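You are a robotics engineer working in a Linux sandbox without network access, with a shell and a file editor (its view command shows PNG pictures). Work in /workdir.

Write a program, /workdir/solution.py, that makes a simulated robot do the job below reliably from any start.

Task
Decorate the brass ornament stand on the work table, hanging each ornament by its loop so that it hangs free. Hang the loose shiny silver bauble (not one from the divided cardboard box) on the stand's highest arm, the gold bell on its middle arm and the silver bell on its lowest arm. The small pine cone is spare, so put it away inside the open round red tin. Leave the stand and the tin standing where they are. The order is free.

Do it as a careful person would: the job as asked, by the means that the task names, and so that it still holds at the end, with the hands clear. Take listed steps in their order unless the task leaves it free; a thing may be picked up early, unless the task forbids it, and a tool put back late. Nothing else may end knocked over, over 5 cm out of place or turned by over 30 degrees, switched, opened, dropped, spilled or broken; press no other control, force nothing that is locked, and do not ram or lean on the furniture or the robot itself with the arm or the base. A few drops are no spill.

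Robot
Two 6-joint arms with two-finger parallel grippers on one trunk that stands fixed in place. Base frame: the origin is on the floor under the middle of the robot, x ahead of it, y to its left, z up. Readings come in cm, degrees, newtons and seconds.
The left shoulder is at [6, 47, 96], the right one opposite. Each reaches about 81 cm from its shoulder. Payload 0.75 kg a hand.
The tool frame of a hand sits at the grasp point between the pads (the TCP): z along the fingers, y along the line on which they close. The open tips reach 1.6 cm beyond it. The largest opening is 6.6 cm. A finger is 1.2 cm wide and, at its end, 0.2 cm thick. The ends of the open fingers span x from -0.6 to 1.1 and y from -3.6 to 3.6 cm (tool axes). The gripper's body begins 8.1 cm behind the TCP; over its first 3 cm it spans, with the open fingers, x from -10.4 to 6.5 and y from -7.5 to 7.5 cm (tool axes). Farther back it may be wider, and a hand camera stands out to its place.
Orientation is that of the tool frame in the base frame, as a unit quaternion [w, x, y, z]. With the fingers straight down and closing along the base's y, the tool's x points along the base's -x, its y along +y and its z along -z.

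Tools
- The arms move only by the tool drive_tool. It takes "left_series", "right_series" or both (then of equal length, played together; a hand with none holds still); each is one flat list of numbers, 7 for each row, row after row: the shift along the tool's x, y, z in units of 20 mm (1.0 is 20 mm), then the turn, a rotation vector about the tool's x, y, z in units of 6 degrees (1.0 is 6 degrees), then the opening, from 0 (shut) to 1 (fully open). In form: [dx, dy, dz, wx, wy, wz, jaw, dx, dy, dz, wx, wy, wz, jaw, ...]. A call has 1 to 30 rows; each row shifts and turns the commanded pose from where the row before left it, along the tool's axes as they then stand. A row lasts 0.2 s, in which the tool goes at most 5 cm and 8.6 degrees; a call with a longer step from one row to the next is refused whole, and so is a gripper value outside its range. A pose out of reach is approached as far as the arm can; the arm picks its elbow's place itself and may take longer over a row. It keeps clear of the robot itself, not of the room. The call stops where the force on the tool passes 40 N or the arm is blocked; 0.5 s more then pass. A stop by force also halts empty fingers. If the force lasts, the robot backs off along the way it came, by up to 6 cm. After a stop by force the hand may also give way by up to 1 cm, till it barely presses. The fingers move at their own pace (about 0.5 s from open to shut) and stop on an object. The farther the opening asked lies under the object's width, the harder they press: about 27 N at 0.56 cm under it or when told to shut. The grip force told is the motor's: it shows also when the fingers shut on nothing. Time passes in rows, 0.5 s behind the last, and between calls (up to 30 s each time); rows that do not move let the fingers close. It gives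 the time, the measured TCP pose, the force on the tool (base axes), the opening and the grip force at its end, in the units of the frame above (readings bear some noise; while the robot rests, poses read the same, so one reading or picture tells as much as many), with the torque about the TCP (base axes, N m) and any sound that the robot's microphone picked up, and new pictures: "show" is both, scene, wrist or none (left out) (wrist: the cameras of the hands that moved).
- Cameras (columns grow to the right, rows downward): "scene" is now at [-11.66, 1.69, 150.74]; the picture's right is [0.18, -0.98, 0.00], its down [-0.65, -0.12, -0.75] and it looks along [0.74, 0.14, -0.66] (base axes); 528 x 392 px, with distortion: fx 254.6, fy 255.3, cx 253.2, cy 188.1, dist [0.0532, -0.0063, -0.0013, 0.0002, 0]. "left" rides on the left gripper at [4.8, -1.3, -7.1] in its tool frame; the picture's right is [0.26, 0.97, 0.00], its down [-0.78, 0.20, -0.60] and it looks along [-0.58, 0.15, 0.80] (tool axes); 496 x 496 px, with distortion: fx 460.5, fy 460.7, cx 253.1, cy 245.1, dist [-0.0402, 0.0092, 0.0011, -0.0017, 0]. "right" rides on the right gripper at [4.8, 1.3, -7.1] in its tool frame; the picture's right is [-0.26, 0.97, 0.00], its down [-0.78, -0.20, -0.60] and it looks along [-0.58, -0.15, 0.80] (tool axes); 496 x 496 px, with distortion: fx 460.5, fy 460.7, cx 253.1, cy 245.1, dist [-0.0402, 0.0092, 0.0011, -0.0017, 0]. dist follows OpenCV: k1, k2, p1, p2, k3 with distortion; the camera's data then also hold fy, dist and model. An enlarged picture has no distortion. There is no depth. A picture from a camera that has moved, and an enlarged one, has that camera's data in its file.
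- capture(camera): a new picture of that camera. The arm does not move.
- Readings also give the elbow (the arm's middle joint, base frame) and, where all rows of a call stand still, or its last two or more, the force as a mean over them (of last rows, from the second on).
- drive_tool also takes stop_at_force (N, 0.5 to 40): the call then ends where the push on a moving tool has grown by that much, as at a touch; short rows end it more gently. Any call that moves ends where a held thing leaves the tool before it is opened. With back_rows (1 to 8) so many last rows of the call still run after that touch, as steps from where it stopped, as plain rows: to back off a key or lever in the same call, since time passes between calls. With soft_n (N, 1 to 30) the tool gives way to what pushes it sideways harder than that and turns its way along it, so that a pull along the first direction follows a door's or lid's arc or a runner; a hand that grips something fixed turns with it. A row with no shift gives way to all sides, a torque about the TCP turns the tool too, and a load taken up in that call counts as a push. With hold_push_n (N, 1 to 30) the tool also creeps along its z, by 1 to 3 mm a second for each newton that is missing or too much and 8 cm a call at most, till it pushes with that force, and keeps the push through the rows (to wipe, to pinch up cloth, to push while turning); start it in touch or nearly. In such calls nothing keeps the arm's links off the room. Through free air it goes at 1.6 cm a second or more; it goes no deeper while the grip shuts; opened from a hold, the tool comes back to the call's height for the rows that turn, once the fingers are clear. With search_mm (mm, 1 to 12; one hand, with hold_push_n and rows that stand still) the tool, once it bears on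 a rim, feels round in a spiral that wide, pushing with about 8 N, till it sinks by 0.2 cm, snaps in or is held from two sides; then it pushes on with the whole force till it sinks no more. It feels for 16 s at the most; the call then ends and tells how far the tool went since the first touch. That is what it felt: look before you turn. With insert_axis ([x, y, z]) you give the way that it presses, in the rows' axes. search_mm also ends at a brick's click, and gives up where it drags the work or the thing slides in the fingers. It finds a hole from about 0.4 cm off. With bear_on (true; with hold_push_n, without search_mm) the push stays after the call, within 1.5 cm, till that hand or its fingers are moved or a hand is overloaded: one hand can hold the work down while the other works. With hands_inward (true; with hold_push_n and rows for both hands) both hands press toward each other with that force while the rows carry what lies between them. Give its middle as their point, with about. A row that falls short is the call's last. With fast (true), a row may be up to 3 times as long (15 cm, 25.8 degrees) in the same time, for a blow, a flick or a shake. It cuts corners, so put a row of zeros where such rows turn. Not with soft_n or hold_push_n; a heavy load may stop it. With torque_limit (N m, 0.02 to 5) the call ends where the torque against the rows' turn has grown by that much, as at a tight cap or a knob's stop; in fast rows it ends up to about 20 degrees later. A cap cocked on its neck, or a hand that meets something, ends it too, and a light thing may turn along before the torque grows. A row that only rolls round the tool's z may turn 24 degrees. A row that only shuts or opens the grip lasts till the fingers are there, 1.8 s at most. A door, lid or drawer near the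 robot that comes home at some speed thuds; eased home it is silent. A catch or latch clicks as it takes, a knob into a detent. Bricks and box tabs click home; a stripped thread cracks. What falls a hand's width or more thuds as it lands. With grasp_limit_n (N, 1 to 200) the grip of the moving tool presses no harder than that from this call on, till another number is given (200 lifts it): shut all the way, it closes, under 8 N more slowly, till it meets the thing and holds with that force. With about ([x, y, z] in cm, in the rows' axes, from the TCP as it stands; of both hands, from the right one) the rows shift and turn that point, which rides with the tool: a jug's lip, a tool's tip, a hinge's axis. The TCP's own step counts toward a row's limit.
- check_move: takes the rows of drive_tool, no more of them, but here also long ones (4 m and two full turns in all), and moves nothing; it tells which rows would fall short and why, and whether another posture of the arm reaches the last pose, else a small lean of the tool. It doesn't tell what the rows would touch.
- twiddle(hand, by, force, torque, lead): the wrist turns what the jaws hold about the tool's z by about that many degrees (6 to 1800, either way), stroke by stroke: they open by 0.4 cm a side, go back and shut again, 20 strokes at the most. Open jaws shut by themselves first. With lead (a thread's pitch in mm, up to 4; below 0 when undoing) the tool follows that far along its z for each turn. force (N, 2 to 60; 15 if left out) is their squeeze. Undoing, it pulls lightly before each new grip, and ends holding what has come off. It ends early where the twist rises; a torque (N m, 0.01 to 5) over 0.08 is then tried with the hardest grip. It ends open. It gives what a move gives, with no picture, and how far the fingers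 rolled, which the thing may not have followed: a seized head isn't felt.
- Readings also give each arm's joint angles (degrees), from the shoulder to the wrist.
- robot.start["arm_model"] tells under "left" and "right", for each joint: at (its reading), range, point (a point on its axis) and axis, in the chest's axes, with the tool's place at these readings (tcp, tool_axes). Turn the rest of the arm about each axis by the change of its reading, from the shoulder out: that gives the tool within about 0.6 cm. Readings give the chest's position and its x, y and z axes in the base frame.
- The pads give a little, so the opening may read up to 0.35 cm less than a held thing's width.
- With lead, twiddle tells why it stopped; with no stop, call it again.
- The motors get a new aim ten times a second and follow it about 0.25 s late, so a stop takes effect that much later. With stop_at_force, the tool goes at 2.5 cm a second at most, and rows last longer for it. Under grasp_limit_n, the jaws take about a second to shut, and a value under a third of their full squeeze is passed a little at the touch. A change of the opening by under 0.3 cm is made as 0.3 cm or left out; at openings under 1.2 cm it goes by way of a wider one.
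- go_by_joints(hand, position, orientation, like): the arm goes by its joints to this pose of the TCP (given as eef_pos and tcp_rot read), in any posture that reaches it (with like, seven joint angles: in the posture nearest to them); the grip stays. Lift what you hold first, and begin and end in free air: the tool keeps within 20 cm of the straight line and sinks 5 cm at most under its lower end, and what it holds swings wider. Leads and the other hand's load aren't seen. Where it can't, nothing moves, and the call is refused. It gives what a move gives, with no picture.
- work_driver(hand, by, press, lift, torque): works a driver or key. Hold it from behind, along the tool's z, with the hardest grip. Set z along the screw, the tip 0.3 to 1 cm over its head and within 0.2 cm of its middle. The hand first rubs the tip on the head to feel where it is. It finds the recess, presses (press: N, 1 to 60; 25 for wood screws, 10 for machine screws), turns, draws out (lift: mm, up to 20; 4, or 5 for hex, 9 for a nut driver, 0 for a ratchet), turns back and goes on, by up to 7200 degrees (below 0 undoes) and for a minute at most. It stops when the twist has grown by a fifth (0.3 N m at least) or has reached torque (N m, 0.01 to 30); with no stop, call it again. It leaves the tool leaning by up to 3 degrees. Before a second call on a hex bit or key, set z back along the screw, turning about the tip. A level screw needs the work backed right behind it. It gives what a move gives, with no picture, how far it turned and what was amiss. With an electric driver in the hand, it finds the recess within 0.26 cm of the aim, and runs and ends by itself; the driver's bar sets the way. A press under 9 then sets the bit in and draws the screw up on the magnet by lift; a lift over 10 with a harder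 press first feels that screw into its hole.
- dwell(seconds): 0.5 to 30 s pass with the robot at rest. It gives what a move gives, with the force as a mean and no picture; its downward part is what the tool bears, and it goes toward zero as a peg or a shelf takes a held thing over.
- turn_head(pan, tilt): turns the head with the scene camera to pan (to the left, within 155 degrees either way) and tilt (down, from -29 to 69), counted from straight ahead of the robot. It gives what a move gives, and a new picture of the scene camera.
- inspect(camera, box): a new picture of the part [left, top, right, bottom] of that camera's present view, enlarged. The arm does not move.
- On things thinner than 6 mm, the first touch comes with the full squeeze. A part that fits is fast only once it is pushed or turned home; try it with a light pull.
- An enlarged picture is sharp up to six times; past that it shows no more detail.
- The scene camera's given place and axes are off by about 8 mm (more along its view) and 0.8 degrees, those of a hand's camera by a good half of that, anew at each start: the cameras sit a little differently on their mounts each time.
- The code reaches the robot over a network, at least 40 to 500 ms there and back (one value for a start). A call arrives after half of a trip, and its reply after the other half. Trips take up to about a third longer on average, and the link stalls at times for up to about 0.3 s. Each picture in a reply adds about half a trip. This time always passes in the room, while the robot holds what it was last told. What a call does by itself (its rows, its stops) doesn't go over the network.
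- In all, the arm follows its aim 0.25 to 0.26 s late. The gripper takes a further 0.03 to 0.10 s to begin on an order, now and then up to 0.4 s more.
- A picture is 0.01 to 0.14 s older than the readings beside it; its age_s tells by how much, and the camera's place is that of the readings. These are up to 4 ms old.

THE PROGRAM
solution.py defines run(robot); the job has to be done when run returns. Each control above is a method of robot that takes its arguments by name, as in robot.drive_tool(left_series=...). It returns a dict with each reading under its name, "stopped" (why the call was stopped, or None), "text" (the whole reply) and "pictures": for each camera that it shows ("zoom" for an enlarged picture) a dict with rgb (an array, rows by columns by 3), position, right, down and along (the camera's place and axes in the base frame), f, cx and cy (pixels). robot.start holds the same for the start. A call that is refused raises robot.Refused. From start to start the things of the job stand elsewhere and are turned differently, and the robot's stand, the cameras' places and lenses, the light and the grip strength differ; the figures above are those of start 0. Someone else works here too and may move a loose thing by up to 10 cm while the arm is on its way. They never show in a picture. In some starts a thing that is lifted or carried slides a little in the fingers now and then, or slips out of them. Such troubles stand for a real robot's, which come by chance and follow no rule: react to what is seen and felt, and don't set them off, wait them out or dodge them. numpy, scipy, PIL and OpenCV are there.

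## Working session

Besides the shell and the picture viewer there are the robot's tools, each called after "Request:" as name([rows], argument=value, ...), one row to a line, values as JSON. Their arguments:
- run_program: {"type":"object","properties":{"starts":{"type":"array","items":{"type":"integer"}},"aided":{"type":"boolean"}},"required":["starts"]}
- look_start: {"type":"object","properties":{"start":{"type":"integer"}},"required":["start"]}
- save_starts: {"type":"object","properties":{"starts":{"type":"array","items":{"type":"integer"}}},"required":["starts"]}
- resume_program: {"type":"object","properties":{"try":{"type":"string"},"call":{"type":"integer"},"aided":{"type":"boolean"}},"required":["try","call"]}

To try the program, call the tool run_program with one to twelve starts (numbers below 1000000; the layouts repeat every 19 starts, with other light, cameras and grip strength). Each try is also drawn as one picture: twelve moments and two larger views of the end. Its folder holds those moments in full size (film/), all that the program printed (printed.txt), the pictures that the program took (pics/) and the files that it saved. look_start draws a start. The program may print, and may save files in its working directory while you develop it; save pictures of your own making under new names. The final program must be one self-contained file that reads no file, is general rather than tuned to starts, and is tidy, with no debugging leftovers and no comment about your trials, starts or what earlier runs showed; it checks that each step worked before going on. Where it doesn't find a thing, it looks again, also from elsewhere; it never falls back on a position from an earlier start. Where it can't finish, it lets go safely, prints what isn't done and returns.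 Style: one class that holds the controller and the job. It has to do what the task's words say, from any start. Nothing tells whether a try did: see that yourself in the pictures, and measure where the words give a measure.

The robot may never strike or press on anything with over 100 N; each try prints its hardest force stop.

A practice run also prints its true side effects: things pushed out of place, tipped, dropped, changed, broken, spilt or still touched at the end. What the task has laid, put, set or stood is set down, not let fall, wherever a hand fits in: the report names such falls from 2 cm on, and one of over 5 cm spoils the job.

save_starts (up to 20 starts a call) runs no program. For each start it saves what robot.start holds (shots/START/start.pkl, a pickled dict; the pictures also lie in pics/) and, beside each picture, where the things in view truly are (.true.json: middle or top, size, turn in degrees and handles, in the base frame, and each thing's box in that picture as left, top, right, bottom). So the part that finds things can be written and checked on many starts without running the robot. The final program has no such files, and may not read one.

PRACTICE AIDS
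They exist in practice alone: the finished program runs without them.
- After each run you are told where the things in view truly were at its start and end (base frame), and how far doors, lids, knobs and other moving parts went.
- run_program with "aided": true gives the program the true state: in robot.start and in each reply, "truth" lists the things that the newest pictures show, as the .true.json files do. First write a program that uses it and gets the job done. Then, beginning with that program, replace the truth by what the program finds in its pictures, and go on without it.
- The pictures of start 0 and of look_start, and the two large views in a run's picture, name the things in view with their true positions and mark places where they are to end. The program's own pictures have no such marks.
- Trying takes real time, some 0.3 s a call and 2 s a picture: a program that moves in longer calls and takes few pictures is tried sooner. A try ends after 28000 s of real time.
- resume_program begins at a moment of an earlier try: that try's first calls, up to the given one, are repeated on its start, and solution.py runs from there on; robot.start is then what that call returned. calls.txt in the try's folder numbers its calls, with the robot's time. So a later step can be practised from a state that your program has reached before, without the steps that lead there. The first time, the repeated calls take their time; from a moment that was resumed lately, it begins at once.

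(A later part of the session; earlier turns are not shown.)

View /workdir/v/a.jpg

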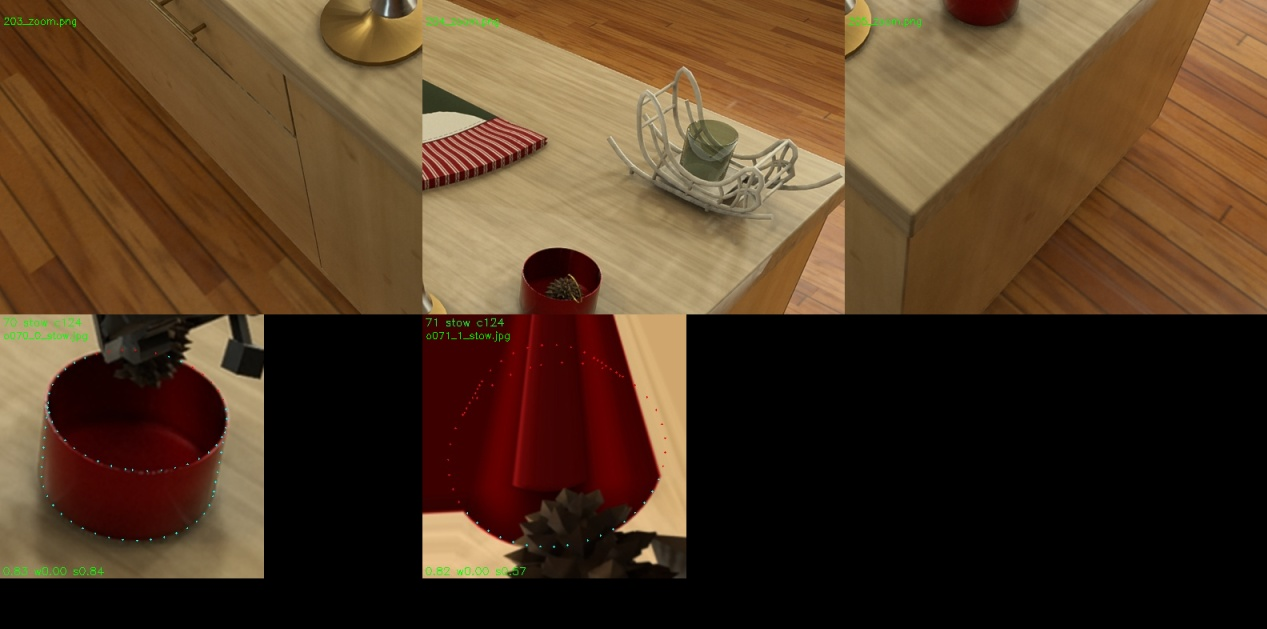

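```bash
cd /workdir && for r in 019_start152 020_start164; do n=$(grep -n '!! handle' runs/$r/log.txt | head -1 | cut -d: -f1); sed -n "$((n-12)),$((n+14))p" runs/$r/log.txt | grep -v "follow\|learn" | cut -c1-190; echo; done; grep -n "handle\|!!\|plan " runs/020_start160/log.txt | cut -c1-150 | head -12;  grep -n "handle\|!!\|plan \|grip\|stand \[" runs/020_start163/log.txt | sed 's/offs.*stand/stand/' | cut -c1-150 | sed -n '8,60p'
```

```text
 339.8 c123 surveyed [('tin', 'seen'), ('pine cone', 'done'), ('silver bell', 'seen')]
 339.8 c123 handle silver bell
 339.8 c123 plan silver bell right True cost 4.2 | pick head 26 pitch 37 yz -0.00 xz -0.80 | goal head 12 pitch 38 yz 0.00 xz -0.79 tilt 0 yaw 10 hold [-0.1 -0.4  3.1] q [  61.   37.  111. -
 351.2 c126   locate 74 go_and_see BELL share 0.68 wire 0.83 seen 1.00 n 1 at [39.39 -6.49 75.95] axis [-0.01  0.    1.  ]
 351.2 c126 plan silver bell right True cost 4.1 | pick head 26 pitch 37 yz -0.01 xz -0.79 | goal head 12 pitch 38 yz 0.00 xz -0.79 tilt 0 yaw 10 hold [-0.1 -0.4  3.1] q [  60.   37.  111. -
 365.5 c129   watch left [ 5.46 33.03 18.  ]
 365.5 c129 pick_up right silver bell
 365.5 c130   locate 75 pick_up BELL share 0.26 wire 0.21 seen 0.90 n 1 d [-0.1  1.1  1.7  3.5 -7.1  4.6]
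 365.5 c130   !! pick_up the silver bell is not where it was
 365.5 c130   !! handle the silver bell is not where it was
 382.2 c138   locate 77 confirm TIN share 0.81 wire 0.00 seen 1.00 n 1 at [ 59.24 -19.6   76.03] axis [ 0.01 -0.01  1.  ]
 382.2 c138   locate 78 confirm BELL share 0.25 wire 0.17 seen 1.00 n 1 at [35.81 -3.99 78.64] axis [ 0.6  -0.77 -0.2 ]
 382.2 c138   locate 79 search BELL share 0.69 wire 0.71 seen 1.00 n 1 scene spots 101 at [ 37.31 -10.96  76.04] axis [-0.01 -0.    1.  ] tint [-0.27  0.05  0.01]
 382.2 c138 surveyed [('tin', 'seen'), ('silver bell', 'seen')]
 382.2 c138 handle silver bell
 382.2 c138 plan silver bell right True cost 5.5 | pick head 30 pitch 37 yz -0.00 xz -0.80 | goal head 10 pitch 38 yz 0.00 xz -0.79 tilt 0 yaw -20 hold [0.2 0.4 3.1] q [  58.   32.  123. -13
 398.1 c140   locate 80 go_and_see BELL share 0.62 wire 0.72 seen 1.00 n 1 at [ 37.53 -11.08  76.03] axis [-0.01 -0.    1.  ]
 398.1 c140 plan silver bell right True cost 5.6 | pick head 30 pitch 37 yz -0.01 xz -0.80 | goal head 10 pitch 38 yz 0.00 xz -0.79 tilt 0 yaw -20 hold [0.2 0.4 3.1] q [  58.   32.  123. -13

 326.0 c125   jaw right 6.6 -> 6.61 0.1
 326.0 c129   locate 66 confirm TIN share 0.79 wire 0.00 seen 1.00 n 1 at [ 59.33 -26.05  76.08] axis [ 0.   -0.01  1.  ]
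 326.0 c129   locate 67 confirm BELL share 0.71 wire 0.67 seen 1.00 n 1 at [41.43 -3.58 76.08] axis [-0.04 -0.01  1.  ]
 326.0 c129 surveyed [('tin', 'seen'), ('pine cone', 'done'), ('silver bell', 'seen')]
 326.0 c129 handle silver bell
 326.0 c129 plan silver bell right True cost 6.4 | pick head -30 pitch 44 yz 0.03 xz -0.72 | goal head 32 pitch 56 yz 0.03 xz -0.56 tilt 10 yaw -20 hold [ 0.2 -0.4  3. ] q [ 64.  58.  58. -4
 335.6 c131   locate 68 go_and_see BELL share 0.22 wire 0.18 seen 1.00 n 1 at [44.43 -9.29 76.09] axis [-0.04  0.    1.  ]
 335.6 c131   !! handle the silver bell is not where it was
 343.1 c136   locate 70 confirm TIN share 0.78 wire 0.00 seen 1.00 n 1 at [ 59.31 -26.04  76.1 ] axis [ 0.   -0.01  1.  ]
 343.1 c136   locate 71 confirm BELL share 0.10 wire 0.05 seen 1.00 n 1 at [42.71 -5.4  76.07] axis [-0.04 -0.01  1.  ]
 343.1 c136   locate 72 search BELL share 0.69 wire 0.76 seen 1.00 n 1 scene spots 101 at [47.39 -9.97 75.97] axis [-0.01  0.    1.  ] tint [-0.33  0.03 -0.  ]
 343.1 c136 surveyed [('tin', 'seen'), ('silver bell', 'seen')]
 343.1 c136 handle silver bell
 343.1 c136 plan silver bell right True cost 6.3 | pick head -22 pitch 38 yz 0.00 xz -0.79 | goal head 32 pitch 38 yz 0.00 xz -0.79 tilt 0 yaw -30 hold [ 0.3 -0.3  3.1] q [ 56.  51.  77. -60
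 356.9 c138   locate 73 go_and_see BELL share 0.73 wire 0.80 seen 1.00 n 1 at [47.39 -9.84 75.85] axis [-0.01  0.01  1.  ]
 356.9 c138 plan silver bell right True cost 6.4 | pick head -22 pitch 38 yz -0.00 xz -0.79 | goal head 32 pitch 38 yz 0.00 xz -0.79 tilt 0 yaw -30 hold [ 0.3 -0.3  3.1] q [ 56.  52.  77. -6

52: 119.9 c30 handle gold bell
53: 119.9 c30 plan gold bell left True cost 15.9 | pick head 26 pitch 33 yz -0.01 xz -0.84 | goal head -50 pitch 29 yz -0.16 xz -0.86 tilt 10 yaw 0 ho
56: 134.3 c32 plan gold bell left True cost 16.0 | pick head 26 pitch 32 yz -0.00 xz -0.84 | goal head -50 pitch 29 yz -0.16 xz -0.86 tilt 10 yaw 0 ho
121: 249.7 c75 handle silver bauble
122: 249.7 c75 plan silver bauble left True cost 13.9 | pick head -17 pitch 43 yz 0.26 xz -0.68 | goal head -89 pitch -35 yz 0.77 xz 0.28 tilt 0 yaw 1
125: 262.4 c77 plan silver bauble left True cost 13.6 | pick head -4 pitch 42 yz -0.14 xz -0.73 | goal head -88 pitch -31 yz 0.81 xz -0.29 tilt 14 yaw
164: 351.7 c106 handle pine cone
165: 351.7 c106 plan pine cone right True cost 12.2 | pick head 59 pitch 59 yz -0.01 xz -0.51 | goal head 30 pitch 60 yz 0.00 xz -0.50 tilt 0  hold [-
170: 372.3 c110 plan pine cone right True cost 12.2 | pick head 68 pitch 59 yz -0.01 xz -0.51 | goal head 30 pitch 60 yz 0.00 xz -0.50 tilt 0  hold [-
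202: 428.4 c136 handle silver bell
203: 428.4 c136 plan silver bell right True cost 4.7 | pick head 27 pitch 37 yz -0.00 xz -0.80 | goal head 13 pitch 28 yz 0.02 xz -0.88 tilt 10 yaw 10
206: 442.1 c139 plan silver bell right True cost 4.7 | pick head 27 pitch 37 yz -0.01 xz -0.80 | goal head 13 pitch 28 yz 0.02 xz -0.88 tilt 10 yaw 10
30:  80.0 c19   learn right True stand [ 60.6    5.12  75.77 134.88]
32:  80.0 c19   learn right True stand [ 61.04   5.77  75.8  135.4 ]
35:  85.7 c21   learn right True stand [ 61.02   5.75  75.8  135.38]
37:  85.7 c21   learn right True stand [ 60.82   5.51  75.92 135.17]
40:  91.7 c23   learn right True stand [ 60.82   5.51  75.92 135.17]
42:  91.7 c23   learn right True stand [ 60.88   5.58  76.01 135.32]
45:  99.1 c28   learn scene True stand [ 60.88   5.58  76.01 135.17]
52:  99.1 c28 handle gold bell
53:  99.1 c28 plan gold bell left True cost 13.9 | pick head 19 pitch 30 yz 0.00 xz -0.86 | goal head -24 pitch 30 yz 0.00 xz -0.87 tilt 0 yaw 20 hold
56: 112.1 c30 plan gold bell left True cost 14.3 | pick head 21 pitch 30 yz -0.01 xz -0.87 | goal head -24 pitch 30 yz 0.00 xz -0.87 tilt 0 yaw 20 hol
70: 144.5 c41   learn right True stand [ 60.8    5.43  76.03 135.08]
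73: 151.7 c43   learn right True stand [ 60.72   5.38  76.01 134.78]
74: 151.7 c43   locate 32 measure_grip BELL share 0.64 wire 0.54 seen 0.77 n 1 d [-0.1  0.9 -0.2  2.1  1.1  4.6]
75: 151.7 c43   grip True change [ 0.35  0.77 -0.16 -4.75  1.81 -0.99] loop in arm [14.38  0.16  0.49]
78: 163.1 c46   learn right True stand [ 60.71   5.43  75.99 134.68]
79: 163.1 c47   locate 34 measure_grip BELL share 0.57 wire 0.60 seen 0.56 n 2 d [-0.3 -0.3  0.1  0.4 -4.  -8.1]
80: 163.1 c47   grip True change [ 0.07 -0.54 -0.02  6.84  0.1   5.86] loop in arm [13.04  0.15  0.53]
83: 173.4 c50   learn right True stand [ 60.75   5.5   76.   134.56]
84: 173.4 c51   locate 36 measure_grip BELL share 0.58 wire 0.69 seen 0.74 n 2 d [-0.3 -0.7 -0.1  0.6 -1.8 -1.8]
85: 173.4 c51   grip True change [ 0.22 -0.45  0.6   1.77  0.61  1.9 ] loop in arm [12.66  0.04  0.07]
88: 179.1 c53   learn right True stand [ 60.76   5.51  76.02 134.5 ]
89: 179.1 c54   locate 38 measure_grip BELL share 0.55 wire 0.73 seen 0.77 n 2 d [ 0.  -0.1 -0.  -1.   1.1 -2.1]
90: 179.1 c54   grip True change [ 0.01  0.09  0.1   2.46 -0.18 -0.75] loop in arm [13.54 -0.3   0.27]
93: 184.5 c56   learn right True stand [ 60.77   5.52  76.02 134.43]
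94: 184.5 c56   locate 40 measure_grip BELL share 0.61 wire 0.74 seen 0.72 n 1 d [-0.3 -0.2 -0.1 -1.9  3.3  3.5]
95: 184.5 c56   grip True change [ 0.23 -0.15  0.1  -2.33 -1.86 -4.27] loop in arm [7.5  0.08 0.08]
103: 208.2 c66   learn scene True stand [ 60.81   5.55  76.02 133.83]
110: 208.2 c66 handle silver bauble
111: 208.2 c66 plan silver bauble left True cost 13.8 | pick head -5 pitch 40 yz -0.15 xz -0.75 | goal head -90 pitch -31 yz 0.81 xz -0.29 tilt 14 yaw
114: 219.7 c68 plan silver bauble left True cost 13.7 | pick head -4 pitch 41 yz -0.15 xz -0.74 | goal head -90 pitch -31 yz 0.81 xz -0.29 tilt 14 yaw
132: 255.1 c83   learn right True stand [ 60.84   5.57  76.   133.54]
135: 273.4 c87   learn right True stand [ 60.86   5.6   76.04 133.43]
136: 273.4 c88   locate 52 measure_grip BAUBLE share 0.73 wire 0.73 seen 0.67 n 2 d [ 0.2  0.4 -0.3 -0.1  1.1 -2.7]
137: 273.4 c88   grip True change [ 0.25  0.04 -0.53  0.57 -1.59 -2.32] loop in arm [13.64 -0.04 -0.32]
142: 283.3 c92   learn right True stand [ 60.86   5.61  76.06 133.58]
143: 283.3 c92   locate 54 measure_grip BAUBLE share 0.70 wire 0.67 seen 0.86 n 1 d [-0.6 -0.2  0.3  1.1 -1.  -3.4]
144: 283.3 c92   grip True change [-0.75 -0.18  0.35  2.17 -2.87 -0.95] loop in arm [8.04 0.74 0.59]
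152: 311.1 c103   learn scene True stand [ 60.88   5.62  76.06 133.57]
158: 311.1 c103 handle pine cone
159: 311.1 c103 plan pine cone right True cost 7.5 | pick head 95 pitch 80 yz -0.02 xz -0.18 | goal head 81 pitch 80 yz 0.00 xz -0.17 tilt 0  hold [0.
162: 324.2 c105 plan pine cone right True cost 7.4 | pick head 104 pitch 80 yz -0.01 xz -0.18 | goal head 81 pitch 80 yz 0.00 xz -0.17 tilt 0  hold [0
188: 371.1 c130   learn scene True stand [ 60.88   5.62  76.06 133.57]
192: 371.1 c130 handle silver bell
193: 371.1 c130 plan silver bell right True cost 4.8 | pick head 27 pitch 37 yz -0.00 xz -0.80 | goal head 11 pitch 28 yz 0.02 xz -0.88 tilt 10 yaw 10
196: 383.2 c133 plan silver bell right True cost 4.7 | pick head 26 pitch 37 yz -0.01 xz -0.80 | goal head 21 pitch 38 yz 0.00 xz -0.79 tilt 0 yaw 20 
209: 411.4 c143   learn left True stand [ 60.84   5.69  76.06 133.52]
212: 414.2 c145   learn left True stand [ 60.82   5.73  76.06 133.49]
213: 414.2 c145   locate 75 measure_grip BELL share 0.69 wire 0.70 seen 0.84 n 1 d [-0.2 -0.7  0.1  1.2  0.3 -0.4]
214: 414.2 c145   grip True change [ 0.17 -0.68 -0.35 -0.42 -0.11  1.25] loop in arm [13.8   0.84  0.83]
217: 416.8 c147   learn left True stand [ 60.81   5.74  76.06 133.47]
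218: 416.8 c147   locate 77 measure_grip BELL share 0.69 wire 0.62 seen 0.83 n 1 d [-0.  -0.1 -0.1 -0.1 -0.5 -0.4]
219: 416.8 c147   grip True change [ 0.09 -0.07 -0.01  0.5  -0.41  0.04] loop in arm [13.62  0.11  0.19]
225: 427.2 c152   learn left True stand [ 60.81   5.74  76.06 133.56]
```

```bash
cd /workdir && sed -n '56,121p' runs/020_start160/log.txt | grep -v "follow\|learn" | cut -c1-170; sed -n '1,52p' runs/020_start160/log.txt | grep -v "follow" | sed 's/offs.*stand/stand/' | cut -c1-150 | grep -v "learn "
```

```text
 134.3 c32 plan gold bell left True cost 16.0 | pick head 26 pitch 32 yz -0.00 xz -0.84 | goal head -50 pitch 29 yz -0.16 xz -0.86 tilt 10 yaw 0 hold [-0.4  0.2  3.7] q [
 150.8 c35   watch right [  2.75 -24.49  24.  ]
 150.8 c35 pick_up left gold bell
 153.3 c36   jaw left 5.2 -> 5.11 0.1
 153.3 c37   locate 28 pick_up BELL share 0.60 wire 0.57 seen 0.84 n 1 d [ 0.3  0.1  0.  -1.6  0.1  0.6]
 156.7 c39   locate 29 pick_up BELL share 0.60 wire 0.59 seen 0.82 n 1 d [-0.1 -0.  -0.  -0.6  0.7 -0.2]
 163.8 c41   jaw left 0 -> 3.58 12.0
 166.8 c42 hang left gold bell
 177.1 c47   locate 32 measure_grip BELL share 0.45 wire 0.46 seen 0.53 n 2 d [-0.6 -0.   0.3  0.8 -1.4  3.3]
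 177.1 c47   locate 33 measure_grip BELL share 0.49 wire 0.32 seen 0.51 n 2 d [ -0.9  -0.2   0.3 -12.7   0.2 -22.3]
 177.1 c47   locate 34 measure_grip BELL share 0.38 wire 0.54 seen 0.49 n 2 d [-0.6  0.2  0.   5.9 -3.4 -5. ]
 177.1 c47   grip False change [ 0.  0.  0. -0.  0.  0.] loop in arm [13.6  -0.01  0.55]
 184.8 c48   watch right [  2.7  -29.89  30.6 ]
 188.3 c52   locate 36 measure_grip BELL share 0.50 wire 0.63 seen 0.54 n 2 d [-0.4 -0.1  0.   1.  -0.3  2.8]
 188.3 c52   grip True change [ 0.15 -0.33 -0.32 -2.86  0.24 -0.63] loop in arm [13.09  0.42  0.26]
 200.4 c56   locate 38 measure_grip BELL share 0.49 wire 0.50 seen 0.63 n 2 d [0.1 0.1 0.1 0.5 0.1 2.7]
 200.4 c56   grip True change [-0.11  0.09 -0.08 -2.51 -0.   -1.01] loop in arm [13.58  0.07  0.46]
 207.1 c59   locate 40 measure_grip BELL share 0.54 wire 0.49 seen 0.61 n 2 d [-0.4  0.  -0.4  1.  -5.2 -7.9]
 207.1 c59   grip True change [ 0.6  -0.27 -0.13  5.96 -0.66  7.33] loop in arm [13.17  0.51 -0.18]
 216.5 c62   locate 42 measure_grip BELL share 0.54 wire 0.62 seen 0.71 n 2 d [ 0.   0.1 -0.1 -0.1 -0.1  1.5]
 216.5 c62   grip True change [ 0.16  0.05 -0.04 -1.34 -0.32 -0.52] loop in arm [13.75 -0.07  0.18]
 225.0 c65   locate 44 measure_grip BELL share 0.59 wire 0.52 seen 0.68 n 1 d [-0.2  1.3 -0.5 -2.   3.7 -0.9]
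 225.0 c65   grip True change [ 1.    0.53 -0.96  2.64 -0.74 -3.32] loop in arm [ 9.01  0.36 -0.21]
 228.6 c66 let_go left gold bell
 231.1 c67   jaw left 6.6 -> 6.6 0.1
 249.7 c75   locate 46 confirm TIN share 0.83 wire 0.00 seen 1.00 n 1 at [ 65.38 -16.41  76.06] axis [ 0.   -0.01  1.  ]
 249.7 c75   locate 47 find_hanging BELL share 0.68 wire 0.54 seen 0.96 n 1 d [ 1.   1.9  0.1  1.  -3.8  2. ]
 249.7 c75   locate 48 confirm BAUBLE share 0.68 wire 0.50 seen 1.00 n 1 at [75.15 27.31 79.05] axis [ 0.64  0.66 -0.39]
 249.7 c75   locate 49 confirm CONE share 0.75 wire 0.68 seen 1.00 n 1 at [48.33 -6.57 76.08] axis [-0.01 -0.    1.  ]
 249.7 c75   locate 50 confirm BELL share 0.64 wire 0.74 seen 1.00 n 1 at [45.88  1.07 76.06] axis [-0.01 -0.01  1.  ]
 249.7 c75 surveyed [('tin', 'seen'), ('gold bell', 'done'), ('silver bauble', 'seen'), ('pine cone', 'seen'), ('silver bell', 'seen')]
 249.7 c75 handle silver bauble
   6.9 c7   locate 1 search STAND share 0.85 wire 0.79 seen 1.00 n 1 scene spots 101 at [60.15  4.97 75.7 ] axis [-0.    0.01  1.  ] tint [0.02 0.09 0
   6.9 c7   locate 2 track_stand STAND share 0.85 wire 0.79 seen 1.00 n 1 d [ 0.1 -0.  -0.1  0.   0.1 -0.1]
   6.9 c7   locate 3 track_stand STAND share 0.85 wire 0.78 seen 1.00 n 1 d [-0. -0.  0.  0. -0. -0.]
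   6.9 c7   locate 4 search TIN share 0.84 wire 0.00 seen 1.00 n 1 scene spots 101 at [ 64.57 -16.89  75.88] axis [ 0. -0.  1.] tint [-1.41  0.47 -0.4
   6.9 c7   locate 5 search BELL share 0.67 wire 0.67 seen 1.00 n 1 scene spots 101 at [65.08 22.63 75.74] axis [-0.01 -0.    1.  ] tint [-0.71  0.43 
   6.9 c7   locate 6 search BAUBLE share 0.65 wire 0.54 seen 1.00 n 1 scene spots 101 at [74.63 26.76 78.93] axis [-0.8  -0.52 -0.31] tint [-0.12 -0.1
   6.9 c7   locate 7 search BELL share 0.65 wire 0.75 seen 1.00 n 1 scene spots 101 at [45.19  0.76 75.88] axis [-0. -0.  1.] tint [-0.28  0.03 -0.01]
   6.9 c7   locate 8 search CONE share 0.75 wire 0.67 seen 1.00 n 1 scene spots 101 at [47.53 -6.9  75.91] axis [-0.01 -0.    1.  ] tint [-0.93 -0.01 
   6.9 c7 calibrate left
  43.5 c9   locate 9 learn_from_fingers share 0.92 wire 0.00 seen 1.00 n 1 d [ 0.7 -0.3 -0.5  0.1  0.1 -0.2]
  43.5 c9   locate 10 learn_from_stand STAND share 0.88 wire 0.81 seen 0.95 n 1 d [ 0.2 -0.9  1.7 -6.   2.7  0.7]
  49.3 c11   locate 11 learn_from_fingers share 0.92 wire 0.00 seen 1.00 n 1 d [ 0.  -0.  -0.   0.   0.2  0.3]
  49.3 c11   locate 12 learn_from_stand STAND share 0.77 wire 0.83 seen 0.75 n 1 d [ 0.5  0.4 -0.4  1.1  0.8  2.1]
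  66.3 c15   locate 13 learn_from_fingers share 0.91 wire 0.00 seen 1.00 n 1 d [ 0.  -0.  -0.  -0.  -0.1  0. ]
  66.3 c15   locate 14 learn_from_stand STAND share 0.85 wire 0.80 seen 0.64 n 1 d [-0.3  0.1 -0.2 -0.   0.3  1.6]
  80.0 c17 calibrate right
  85.4 c19   locate 15 learn_from_fingers share 0.92 wire 0.00 seen 0.87 n 1 d [-0.3 -0.5  0.3 -0.9 -0.2 -0. ]
  85.4 c19   locate 16 learn_from_stand STAND share 0.78 wire 0.76 seen 1.00 n 1 d [ 0.5 -2.  -2.  -1.4  1.9 -3.7]
  91.7 c21   locate 17 learn_from_fingers share 0.90 wire 0.00 seen 0.87 n 1 d [-0.   0.  -0.  -0.3  0.5  0. ]
  91.7 c21   locate 18 learn_from_stand STAND share 0.76 wire 0.83 seen 0.97 n 1 d [ 0.1 -0.7  0.9  0.8 -0.1 -1.2]
 105.9 c24   locate 19 learn_from_fingers share 0.91 wire 0.00 seen 0.87 n 1 d [-0.  -0.  -0.  -0.4  0.2 -0.8]
 105.9 c24   locate 20 learn_from_stand STAND share 0.81 wire 0.78 seen 0.70 n 1 d [ 0.2  0.1  0.6  0.1 -0.5  0.6]
 119.9 c30   locate 21 learn_from_stand STAND share 0.85 wire 0.80 seen 1.00 n 1 d [-0.  -0.  -0.  -0.1 -0.  -0.1]
 119.9 c30   locate 22 confirm TIN share 0.85 wire 0.00 seen 1.00 n 1 at [ 65.2  -16.5   75.98] axis [ 0. -0.  1.]
 119.9 c30   locate 23 confirm BELL share 0.67 wire 0.70 seen 1.00 n 1 at [65.54 23.02 75.85] axis [-0.02 -0.    1.  ]
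 119.9 c30   locate 24 confirm BAUBLE share 0.64 wire 0.50 seen 1.00 n 1 at [75.06 27.21 79.02] axis [-0.81 -0.5  -0.32]
 119.9 c30   locate 25 confirm CONE share 0.75 wire 0.67 seen 1.00 n 1 at [48.17 -6.6  75.99] axis [-0.01 -0.    1.  ]
 119.9 c30   locate 26 confirm BELL share 0.66 wire 0.75 seen 1.00 n 1 at [45.76  1.05 75.96] axis [-0.01 -0.01  1.  ]
 119.9 c30 surveyed [('tin', 'seen'), ('gold bell', 'seen'), ('silver bauble', 'seen'), ('pine cone', 'seen'), ('silver bell', 'seen')]
 119.9 c30 handle gold bell
```

Request:
run_program(starts=[166,167,168,169,170,171,172,173,174,175,176,177])

```text
start 166: the program ran to its end; ended at 543 s after 184 calls; force stops 0; side effects: none; picture: runs/021_start166/film.png
truly, at the start (base frame, cm): shiny silver bauble middle [76.4, 28.3, 78.1], turned 135.0 degrees; top arm of the stand top [55.9, 10.6, 109.2], turned -135.0 degrees; gold bell ornament middle [67.7, 19.9, 80.6], turned -134.0 degrees; middle arm of the stand top [63.2, 12.2, 102.2], turned 160.0 degrees; silver bell ornament middle [46.0, 0.7, 80.6], turned 135.0 degrees; low arm of the stand top [54.2, 3.3, 96.2], turned -70.0 degrees; pine cone ornament middle [52.0, -7.6, 81.0], turned -83.0 degrees; round tin middle [60.0, -19.7, 78.7], turned -138.0 degrees
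truly, at the end (base frame, cm): shiny silver bauble middle [55.1, 11.4, 104.3], turned 64.0 degrees; top arm of the stand top [55.9, 10.6, 109.2], turned -135.0 degrees; gold bell ornament middle [63.5, 13.1, 98.0], turned 123.0 degrees; middle arm of the stand top [63.2, 12.2, 102.2], turned 160.0 degrees; silver bell ornament middle [53.6, 3.1, 92.0], turned 138.0 degrees; low arm of the stand top [54.2, 3.3, 96.2], turned -70.0 degrees; pine cone ornament middle [59.8, -19.8, 81.4], turned -102.0 degrees; round tin middle [60.0, -19.7, 78.7], turned -138.0 degrees
truly, parts that move: right back drawer slides from 0 (shut) to 320 (open) mm: 0 at the start, 0 to 0 on the way, 0 at the end
gold bell: its place is out of reach with this grip

start 167: the program ran to its end; ended at 733 s after 265 calls; force stops 0; side effects: none; picture: runs/021_start167/film.png
truly, at the start (base frame, cm): shiny silver bauble middle [72.9, 24.8, 78.1], turned 135.0 degrees; top arm of the stand top [52.3, 7.1, 109.2], turned -135.0 degrees; gold bell ornament middle [62.2, 17.7, 80.6], turned -40.0 degrees; middle arm of the stand top [59.7, 8.7, 102.2], turned 160.0 degrees; silver bell ornament middle [42.4, -2.8, 80.6], turned 135.0 degrees; low arm of the stand top [50.7, -0.3, 96.2], turned -70.0 degrees; pine cone ornament middle [38.7, -10.3, 81.0], turned 56.0 degrees; round tin middle [51.8, -24.7, 78.7], turned 179.0 degrees
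truly, at the end (base frame, cm): shiny silver bauble middle [51.8, 7.6, 104.2], turned 49.0 degrees; top arm of the stand top [52.3, 7.1, 109.2], turned -135.0 degrees; gold bell ornament middle [59.7, 8.7, 98.0], turned -37.0 degrees; middle arm of the stand top [59.7, 8.7, 102.2], turned 160.0 degrees; silver bell ornament middle [49.3, -0.8, 92.0], turned 103.0 degrees; low arm of the stand top [50.7, -0.3, 96.2], turned -70.0 degrees; pine cone ornament middle [51.7, -24.7, 81.4], turned 46.0 degrees; round tin middle [51.8, -24.7, 78.7], turned 179.0 degrees
truly, parts that move: right back drawer slides from 0 (shut) to 320 (open) mm: 0 at the start, 0 to 0 on the way, 0 at the end
gold bell: the left arm stopped: stopped in row 9 (left hand): the held thing left the tool; the commanded pose is now the measured one
silver bell: the right arm stopped: stopped in row 10 (right hand): the held thing left the tool; the commanded pose is now the measured one
silver bell: the left arm stopped: stopped in row 4 (left hand): the held thing left the tool; the commanded pose is now the measured one

start 168: the program ran to its end; ended at 399 s after 146 calls; force stops 0; side effects: none; picture: runs/021_start168/film.png
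truly, at the start (base frame, cm): shiny silver bauble middle [69.3, 21.3, 78.1], turned 135.0 degrees; top arm of the stand top [48.8, 3.5, 109.2], turned -135.0 degrees; gold bell ornament middle [58.0, 12.7, 80.6], turned 135.0 degrees; middle arm of the stand top [56.1, 5.2, 102.2], turned 160.0 degrees; silver bell ornament middle [38.9, -6.4, 80.6], turned 135.0 degrees; low arm of the stand top [47.2, -3.8, 96.2], turned -70.0 degrees; pine cone ornament middle [37.1, -14.6, 81.0], turned 157.0 degrees; round tin middle [55.0, -27.4, 78.7], turned -81.0 degrees; brass ornament stand middle [52.5, -0.2, 95.2], turned -45.0 degrees
truly, at the end (base frame, cm): shiny silver bauble middle [48.5, 3.8, 104.3], turned 23.0 degrees; top arm of the stand top [48.8, 3.5, 109.2], turned -135.0 degrees; gold bell ornament middle [56.4, 6.0, 98.0], turned 122.0 degrees; middle arm of the stand top [56.1, 5.2, 102.2], turned 160.0 degrees; silver bell ornament middle [46.9, -3.9, 92.0], turned 132.0 degrees; low arm of the stand top [47.2, -3.8, 96.2], turned -70.0 degrees; pine cone ornament middle [54.7, -27.1, 81.4], turned 126.0 degrees; round tin middle [55.0, -27.4, 78.7], turned -80.0 degrees
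truly, parts that move: right back drawer slides from 0 (shut) to 320 (open) mm: 0 at the start, 0 to 0 on the way, 0 at the end

start 169: the program ran to its end; ended at 417 s after 154 calls; force stops 0; side effects: none; picture: runs/021_start169/film.png
truly, at the start (base frame, cm): shiny silver bauble middle [76.4, 28.3, 78.1], turned 135.0 degrees; top arm of the stand top [55.9, 10.6, 109.2], turned -135.0 degrees; gold bell ornament middle [66.0, 21.5, 80.6], turned 141.0 degrees; middle arm of the stand top [63.2, 12.2, 102.2], turned 160.0 degrees; silver bell ornament middle [46.0, 0.7, 80.6], turned 135.0 degrees; low arm of the stand top [54.2, 3.3, 96.2], turned -70.0 degrees; pine cone ornament middle [41.6, -8.4, 81.0], turned 123.0 degrees; round tin middle [57.2, -17.7, 78.7], turned -33.0 degrees
truly, at the end (base frame, cm): shiny silver bauble middle [55.3, 11.1, 104.2], turned 33.0 degrees; top arm of the stand top [55.9, 10.6, 109.2], turned -135.0 degrees; gold bell ornament middle [63.4, 12.7, 98.0], turned 140.0 degrees; middle arm of the stand top [63.2, 12.2, 102.2], turned 160.0 degrees; silver bell ornament middle [53.2, 2.8, 92.0], turned 116.0 degrees; low arm of the stand top [54.2, 3.3, 96.2], turned -70.0 degrees; pine cone ornament middle [57.1, -17.7, 81.4], turned 93.0 degrees; round tin middle [57.2, -17.7, 78.7], turned -33.0 degrees
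truly, parts that move: right back drawer slides from 0 (shut) to 320 (open) mm: 0 at the start, 0 to 0 on the way, 0 at the end

start 170: the program ran to its end; ended at 515 s after 169 calls; force stops 0; side effects: none; picture: runs/021_start170/film.png
truly, at the start (base frame, cm): shiny silver bauble middle [76.4, 28.3, 78.1], turned 135.0 degrees; top arm of the stand top [55.9, 10.6, 109.2], turned -135.0 degrees; gold bell ornament middle [65.1, 19.8, 80.6], turned 135.0 degrees; middle arm of the stand top [63.2, 12.2, 102.2], turned 160.0 degrees; silver bell ornament middle [46.0, 0.7, 80.6], turned 135.0 degrees; low arm of the stand top [54.2, 3.3, 96.2], turned -70.0 degrees; pine cone ornament middle [45.5, -11.8, 81.0], turned 53.0 degrees; round tin middle [57.1, -16.7, 78.7], turned 103.0 degrees
truly, at the end (base frame, cm): shiny silver bauble middle [55.0, 11.5, 104.2], turned 56.0 degrees; top arm of the stand top [55.9, 10.6, 109.2], turned -135.0 degrees; gold bell ornament middle [63.3, 12.5, 98.0], turned 119.0 degrees; middle arm of the stand top [63.2, 12.2, 102.2], turned 160.0 degrees; silver bell ornament middle [53.7, 3.1, 92.0], turned 112.0 degrees; low arm of the stand top [54.2, 3.3, 96.2], turned -70.0 degrees; pine cone ornament middle [57.0, -16.4, 81.4], turned 62.0 degrees; round tin middle [57.1, -16.6, 78.7], turned 103.0 degrees
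truly, parts that move: right back drawer slides from 0 (shut) to 320 (open) mm: 0 at the start, 0 to 0 on the way, 0 at the end
gold bell: the gold bell has moved

start 171: the program ran to its end; ended at 423 s after 151 calls; force stops 0; side effects: none; picture: runs/021_start171/film.png
truly, at the start (base frame, cm): shiny silver bauble middle [69.3, 21.3, 78.1], turned 135.0 degrees; top arm of the stand top [48.8, 3.5, 109.2], turned -135.0 degrees; gold bell ornament middle [56.9, 15.7, 80.6], turned 132.0 degrees; middle arm of the stand top [56.1, 5.2, 102.2], turned 160.0 degrees; silver bell ornament middle [38.9, -6.4, 80.6], turned 135.0 degrees; low arm of the stand top [47.2, -3.8, 96.2], turned -70.0 degrees; pine cone ornament middle [36.3, -13.1, 81.0], turned -46.0 degrees; round tin middle [59.0, -19.5, 78.7], turned -41.0 degrees; brass ornament stand middle [52.5, -0.2, 95.2], turned -45.0 degrees
truly, at the end (base frame, cm): shiny silver bauble middle [48.0, 4.3, 104.2], turned 62.0 degrees; top arm of the stand top [48.8, 3.5, 109.2], turned -135.0 degrees; gold bell ornament middle [56.4, 6.1, 98.0], turned 142.0 degrees; middle arm of the stand top [56.1, 5.2, 102.2], turned 160.0 degrees; silver bell ornament middle [46.8, -3.9, 92.0], turned 121.0 degrees; low arm of the stand top [47.2, -3.8, 96.2], turned -70.0 degrees; pine cone ornament middle [57.9, -19.8, 81.4], turned -109.0 degrees; round tin middle [58.9, -19.5, 78.7], turned -41.0 degrees
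truly, parts that move: right back drawer slides from 0 (shut) to 320 (open) mm: 0 at the start, 0 to 0 on the way, 0 at the end

start 172: the program ran to its end; ended at 456 s after 177 calls; force stops 0; side effects: none; picture: runs/021_start172/film.png
truly, at the start (base frame, cm): shiny silver bauble middle [76.4, 28.3, 78.1], turned 135.0 degrees; top arm of the stand top [55.9, 10.6, 109.2], turned -135.0 degrees; gold bell ornament middle [69.2, 18.5, 80.6], turned 126.0 degrees; middle arm of the stand top [63.2, 12.2, 102.2], turned 160.0 degrees; silver bell ornament middle [46.0, 0.7, 80.6], turned 135.0 degrees; low arm of the stand top [54.2, 3.3, 96.2], turned -70.0 degrees; pine cone ornament middle [48.5, -7.6, 81.0], turned -40.0 degrees; round tin middle [68.0, -15.4, 78.7], turned 118.0 degrees
truly, at the end (base frame, cm): shiny silver bauble middle [55.3, 11.2, 104.3], turned 68.0 degrees; top arm of the stand top [55.9, 10.6, 109.2], turned -135.0 degrees; gold bell ornament middle [63.4, 12.7, 98.0], turned 138.0 degrees; middle arm of the stand top [63.2, 12.2, 102.2], turned 160.0 degrees; silver bell ornament middle [53.4, 3.0, 92.0], turned 125.0 degrees; low arm of the stand top [54.2, 3.3, 96.2], turned -70.0 degrees; pine cone ornament middle [68.2, -15.5, 81.4], turned -95.0 degrees; round tin middle [68.0, -15.4, 78.7], turned 119.0 degrees
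truly, parts that move: right back drawer slides from 0 (shut) to 320 (open) mm: 0 at the start, 0 to 0 on the way, 0 at the end
pine cone: the right arm stopped: stopped in row 7 (right hand): the held thing left the tool; the commanded pose is now the measured one

start 173: the program ran to its end; ended at 417 s after 154 calls; force stops 0; side effects: none; picture: runs/021_start173/film.png
truly, at the start (base frame, cm): shiny silver bauble middle [76.4, 28.3, 78.1], turned 135.0 degrees; top arm of the stand top [55.9, 10.6, 109.2], turned -135.0 degrees; gold bell ornament middle [65.1, 19.8, 80.6], turned 135.0 degrees; middle arm of the stand top [63.2, 12.2, 102.2], turned 160.0 degrees; silver bell ornament middle [48.1, -2.0, 80.6], turned -50.0 degrees; low arm of the stand top [54.2, 3.3, 96.2], turned -70.0 degrees; pine cone ornament middle [43.8, -9.9, 81.0], turned 135.0 degrees; round tin middle [56.7, -21.8, 78.7], turned 140.0 degrees
truly, at the end (base frame, cm): shiny silver bauble middle [55.4, 11.1, 104.3], turned 21.0 degrees; top arm of the stand top [55.9, 10.6, 109.2], turned -135.0 degrees; gold bell ornament middle [63.5, 13.0, 98.0], turned 132.0 degrees; middle arm of the stand top [63.2, 12.2, 102.2], turned 160.0 degrees; silver bell ornament middle [53.9, 3.1, 92.0], turned -56.0 degrees; low arm of the stand top [54.2, 3.3, 96.2], turned -70.0 degrees; pine cone ornament middle [56.4, -22.0, 81.4], turned 105.0 degrees; round tin middle [56.7, -21.8, 78.7], turned 140.0 degrees
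truly, parts that move: right back drawer slides from 0 (shut) to 320 (open) mm: 0 at the start, 0 to 0 on the way, 0 at the end

start 174: the program ran to its end; ended at 443 s after 145 calls; force stops 0; side effects: none; picture: runs/021_start174/film.png
truly, at the start (base frame, cm): shiny silver bauble middle [69.3, 21.3, 78.1], turned 135.0 degrees; top arm of the stand top [48.8, 3.5, 109.2], turned -135.0 degrees; gold bell ornament middle [58.0, 12.7, 80.6], turned 135.0 degrees; middle arm of the stand top [56.1, 5.2, 102.2], turned 160.0 degrees; silver bell ornament middle [39.2, -8.4, 80.6], turned -116.0 degrees; low arm of the stand top [47.2, -3.8, 96.2], turned -70.0 degrees; pine cone ornament middle [35.9, -17.0, 81.0], turned -51.0 degrees; round tin middle [53.3, -24.6, 78.7], turned -95.0 degrees; brass ornament stand middle [52.5, -0.2, 95.2], turned -45.0 degrees
truly, at the end (base frame, cm): shiny silver bauble middle [48.4, 4.0, 104.2], turned 54.0 degrees; top arm of the stand top [48.8, 3.5, 109.2], turned -135.0 degrees; gold bell ornament middle [56.4, 6.0, 98.0], turned 130.0 degrees; middle arm of the stand top [56.1, 5.2, 102.2], turned 160.0 degrees; silver bell ornament middle [46.8, -3.7, 92.2], turned -72.0 degrees; low arm of the stand top [47.2, -3.8, 96.2], turned -70.0 degrees; pine cone ornament middle [53.1, -24.3, 81.4], turned -79.0 degrees; round tin middle [53.3, -24.6, 78.7], turned -95.0 degrees
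truly, parts that move: right back drawer slides from 0 (shut) to 320 (open) mm: 0 at the start, 0 to 0 on the way, 0 at the end

start 175: the program ran to its end; ended at 1089 s after 354 calls; force stops 0; side effects: none; picture: runs/021_start175/film.png
truly, at the start (base frame, cm): shiny silver bauble middle [72.9, 24.8, 78.1], turned 135.0 degrees; top arm of the stand top [52.3, 7.1, 109.2], turned -135.0 degrees; gold bell ornament middle [64.7, 15.9, 80.6], turned -50.0 degrees; middle arm of the stand top [59.7, 8.7, 102.2], turned 160.0 degrees; silver bell ornament middle [44.1, -6.2, 80.6], turned 170.0 degrees; low arm of the stand top [50.7, -0.3, 96.2], turned -70.0 degrees; pine cone ornament middle [40.3, -13.4, 81.0], turned 135.0 degrees; round tin middle [51.3, -21.0, 78.7], turned 50.0 degrees
truly, at the end (base frame, cm): shiny silver bauble middle [51.7, 7.7, 104.2], turned 28.0 degrees; top arm of the stand top [52.3, 7.1, 109.2], turned -135.0 degrees; gold bell ornament middle [59.8, 9.0, 98.0], turned -51.0 degrees; middle arm of the stand top [59.7, 8.7, 102.2], turned 160.0 degrees; silver bell ornament middle [50.1, -0.5, 92.0], turned 99.0 degrees; low arm of the stand top [50.7, -0.3, 96.2], turned -70.0 degrees; pine cone ornament middle [50.6, -20.6, 81.4], turned 109.0 degrees; round tin middle [50.9, -20.9, 78.7], turned 51.0 degrees
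truly, parts that move: right back drawer slides from 0 (shut) to 320 (open) mm: 0 at the start, 0 to 0 on the way, 0 at the end
gold bell: the gold bell has moved
pine cone: the right arm stopped: stopped in row 9 (right hand): the held thing left the tool; the commanded pose is now the measured one
pine cone: no grasp leads to its place
pine cone: no grasp leads to its place
silver bell: the right arm stopped: stopped in row 7 (right hand): the held thing left the tool; the commanded pose is now the measured one
silver bell: the silver bell is not where it was
silver bell: the right arm stopped: stopped in row 6 (right hand): the held thing left the tool; the commanded pose is now the measured one

start 176: the program ran to its end; ended at 628 s after 195 calls; force stops 0; side effects: none; picture: runs/021_start176/film.png
truly, at the start (base frame, cm): shiny silver bauble middle [69.3, 21.3, 78.1], turned 135.0 degrees; top arm of the stand top [48.8, 3.5, 109.2], turned -135.0 degrees; gold bell ornament middle [58.0, 12.7, 80.6], turned 135.0 degrees; middle arm of the stand top [56.1, 5.2, 102.2], turned 160.0 degrees; silver bell ornament middle [38.5, -7.2, 80.6], turned 68.0 degrees; low arm of the stand top [47.2, -3.8, 96.2], turned -70.0 degrees; pine cone ornament middle [34.9, -14.4, 81.0], turned -133.0 degrees; round tin middle [47.7, -24.0, 78.7], turned 11.0 degrees; brass ornament stand middle [52.5, -0.2, 95.2], turned -45.0 degrees
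truly, at the end (base frame, cm): shiny silver bauble middle [48.1, 4.2, 104.3], turned 20.0 degrees; top arm of the stand top [48.8, 3.5, 109.2], turned -135.0 degrees; gold bell ornament middle [56.4, 5.8, 98.0], turned -15.0 degrees; middle arm of the stand top [56.1, 5.2, 102.2], turned 160.0 degrees; silver bell ornament middle [47.0, -3.9, 92.0], turned 109.0 degrees; low arm of the stand top [47.2, -3.8, 96.2], turned -70.0 degrees; pine cone ornament middle [47.3, -23.8, 81.4], turned -128.0 degrees; round tin middle [47.7, -24.0, 78.7], turned 11.0 degrees
truly, parts that move: right back drawer slides from 0 (shut) to 320 (open) mm: 0 at the start, 0 to 0 on the way, 0 at the end
gold bell: the left arm stopped: stopped in row 7 (left hand): the held thing left the tool; the commanded pose is now the measured one

start 177: the program ran to its end; ended at 1903 s after 497 calls; force stops 0; side effects: silver bauble on the floor; bell on the floor; bell was dropped, not set down; silver bauble was dropped, not set down; picture: runs/021_start177/film.png
truly, at the start (base frame, cm): shiny silver bauble middle [65.8, 17.7, 78.1], turned 135.0 degrees; top arm of the stand top [45.3, 0.0, 109.2], turned -135.0 degrees; gold bell ornament middle [54.4, 9.2, 80.6], turned 135.0 degrees; silver bell ornament middle [35.4, -9.9, 80.6], turned 135.0 degrees; low arm of the stand top [43.6, -7.3, 96.2], turned -70.0 degrees; pine cone ornament middle [30.5, -19.0, 81.0], turned -37.0 degrees; round tin middle [43.1, -26.0, 78.7], turned -7.0 degrees; brass ornament stand middle [49.0, -3.7, 95.2], turned -45.0 degrees
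truly, at the end (base frame, cm): top arm of the stand top [44.3, -0.8, 109.2], turned -129.0 degrees; gold bell ornament middle [22.4, 16.5, 1.7], turned -170.0 degrees; silver bell ornament middle [61.3, -18.7, 77.3], turned 43.0 degrees; low arm of the stand top [43.4, -8.3, 96.2], turned -64.0 degrees; pine cone ornament middle [43.2, -26.1, 81.4], turned -47.0 degrees; round tin middle [43.1, -26.0, 78.7], turned -7.0 degrees
truly, parts that move: right back drawer slides from 0 (shut) to 320 (open) mm: 0 at the start, 0 to 0 on the way, 0 at the end
silver bell: its place is out of reach with this grip
silver bell: its place is out of reach with this grip
silver bell: the right arm stopped: stopped in row 8 (right hand): the held thing left the tool; the commanded pose is now the measured one
Not done: the gold bell is not seen on the middle arm.
Not done: the silver bauble is not seen on the highest arm.
Not done: the silver bell is not seen on the lowest arm.
```

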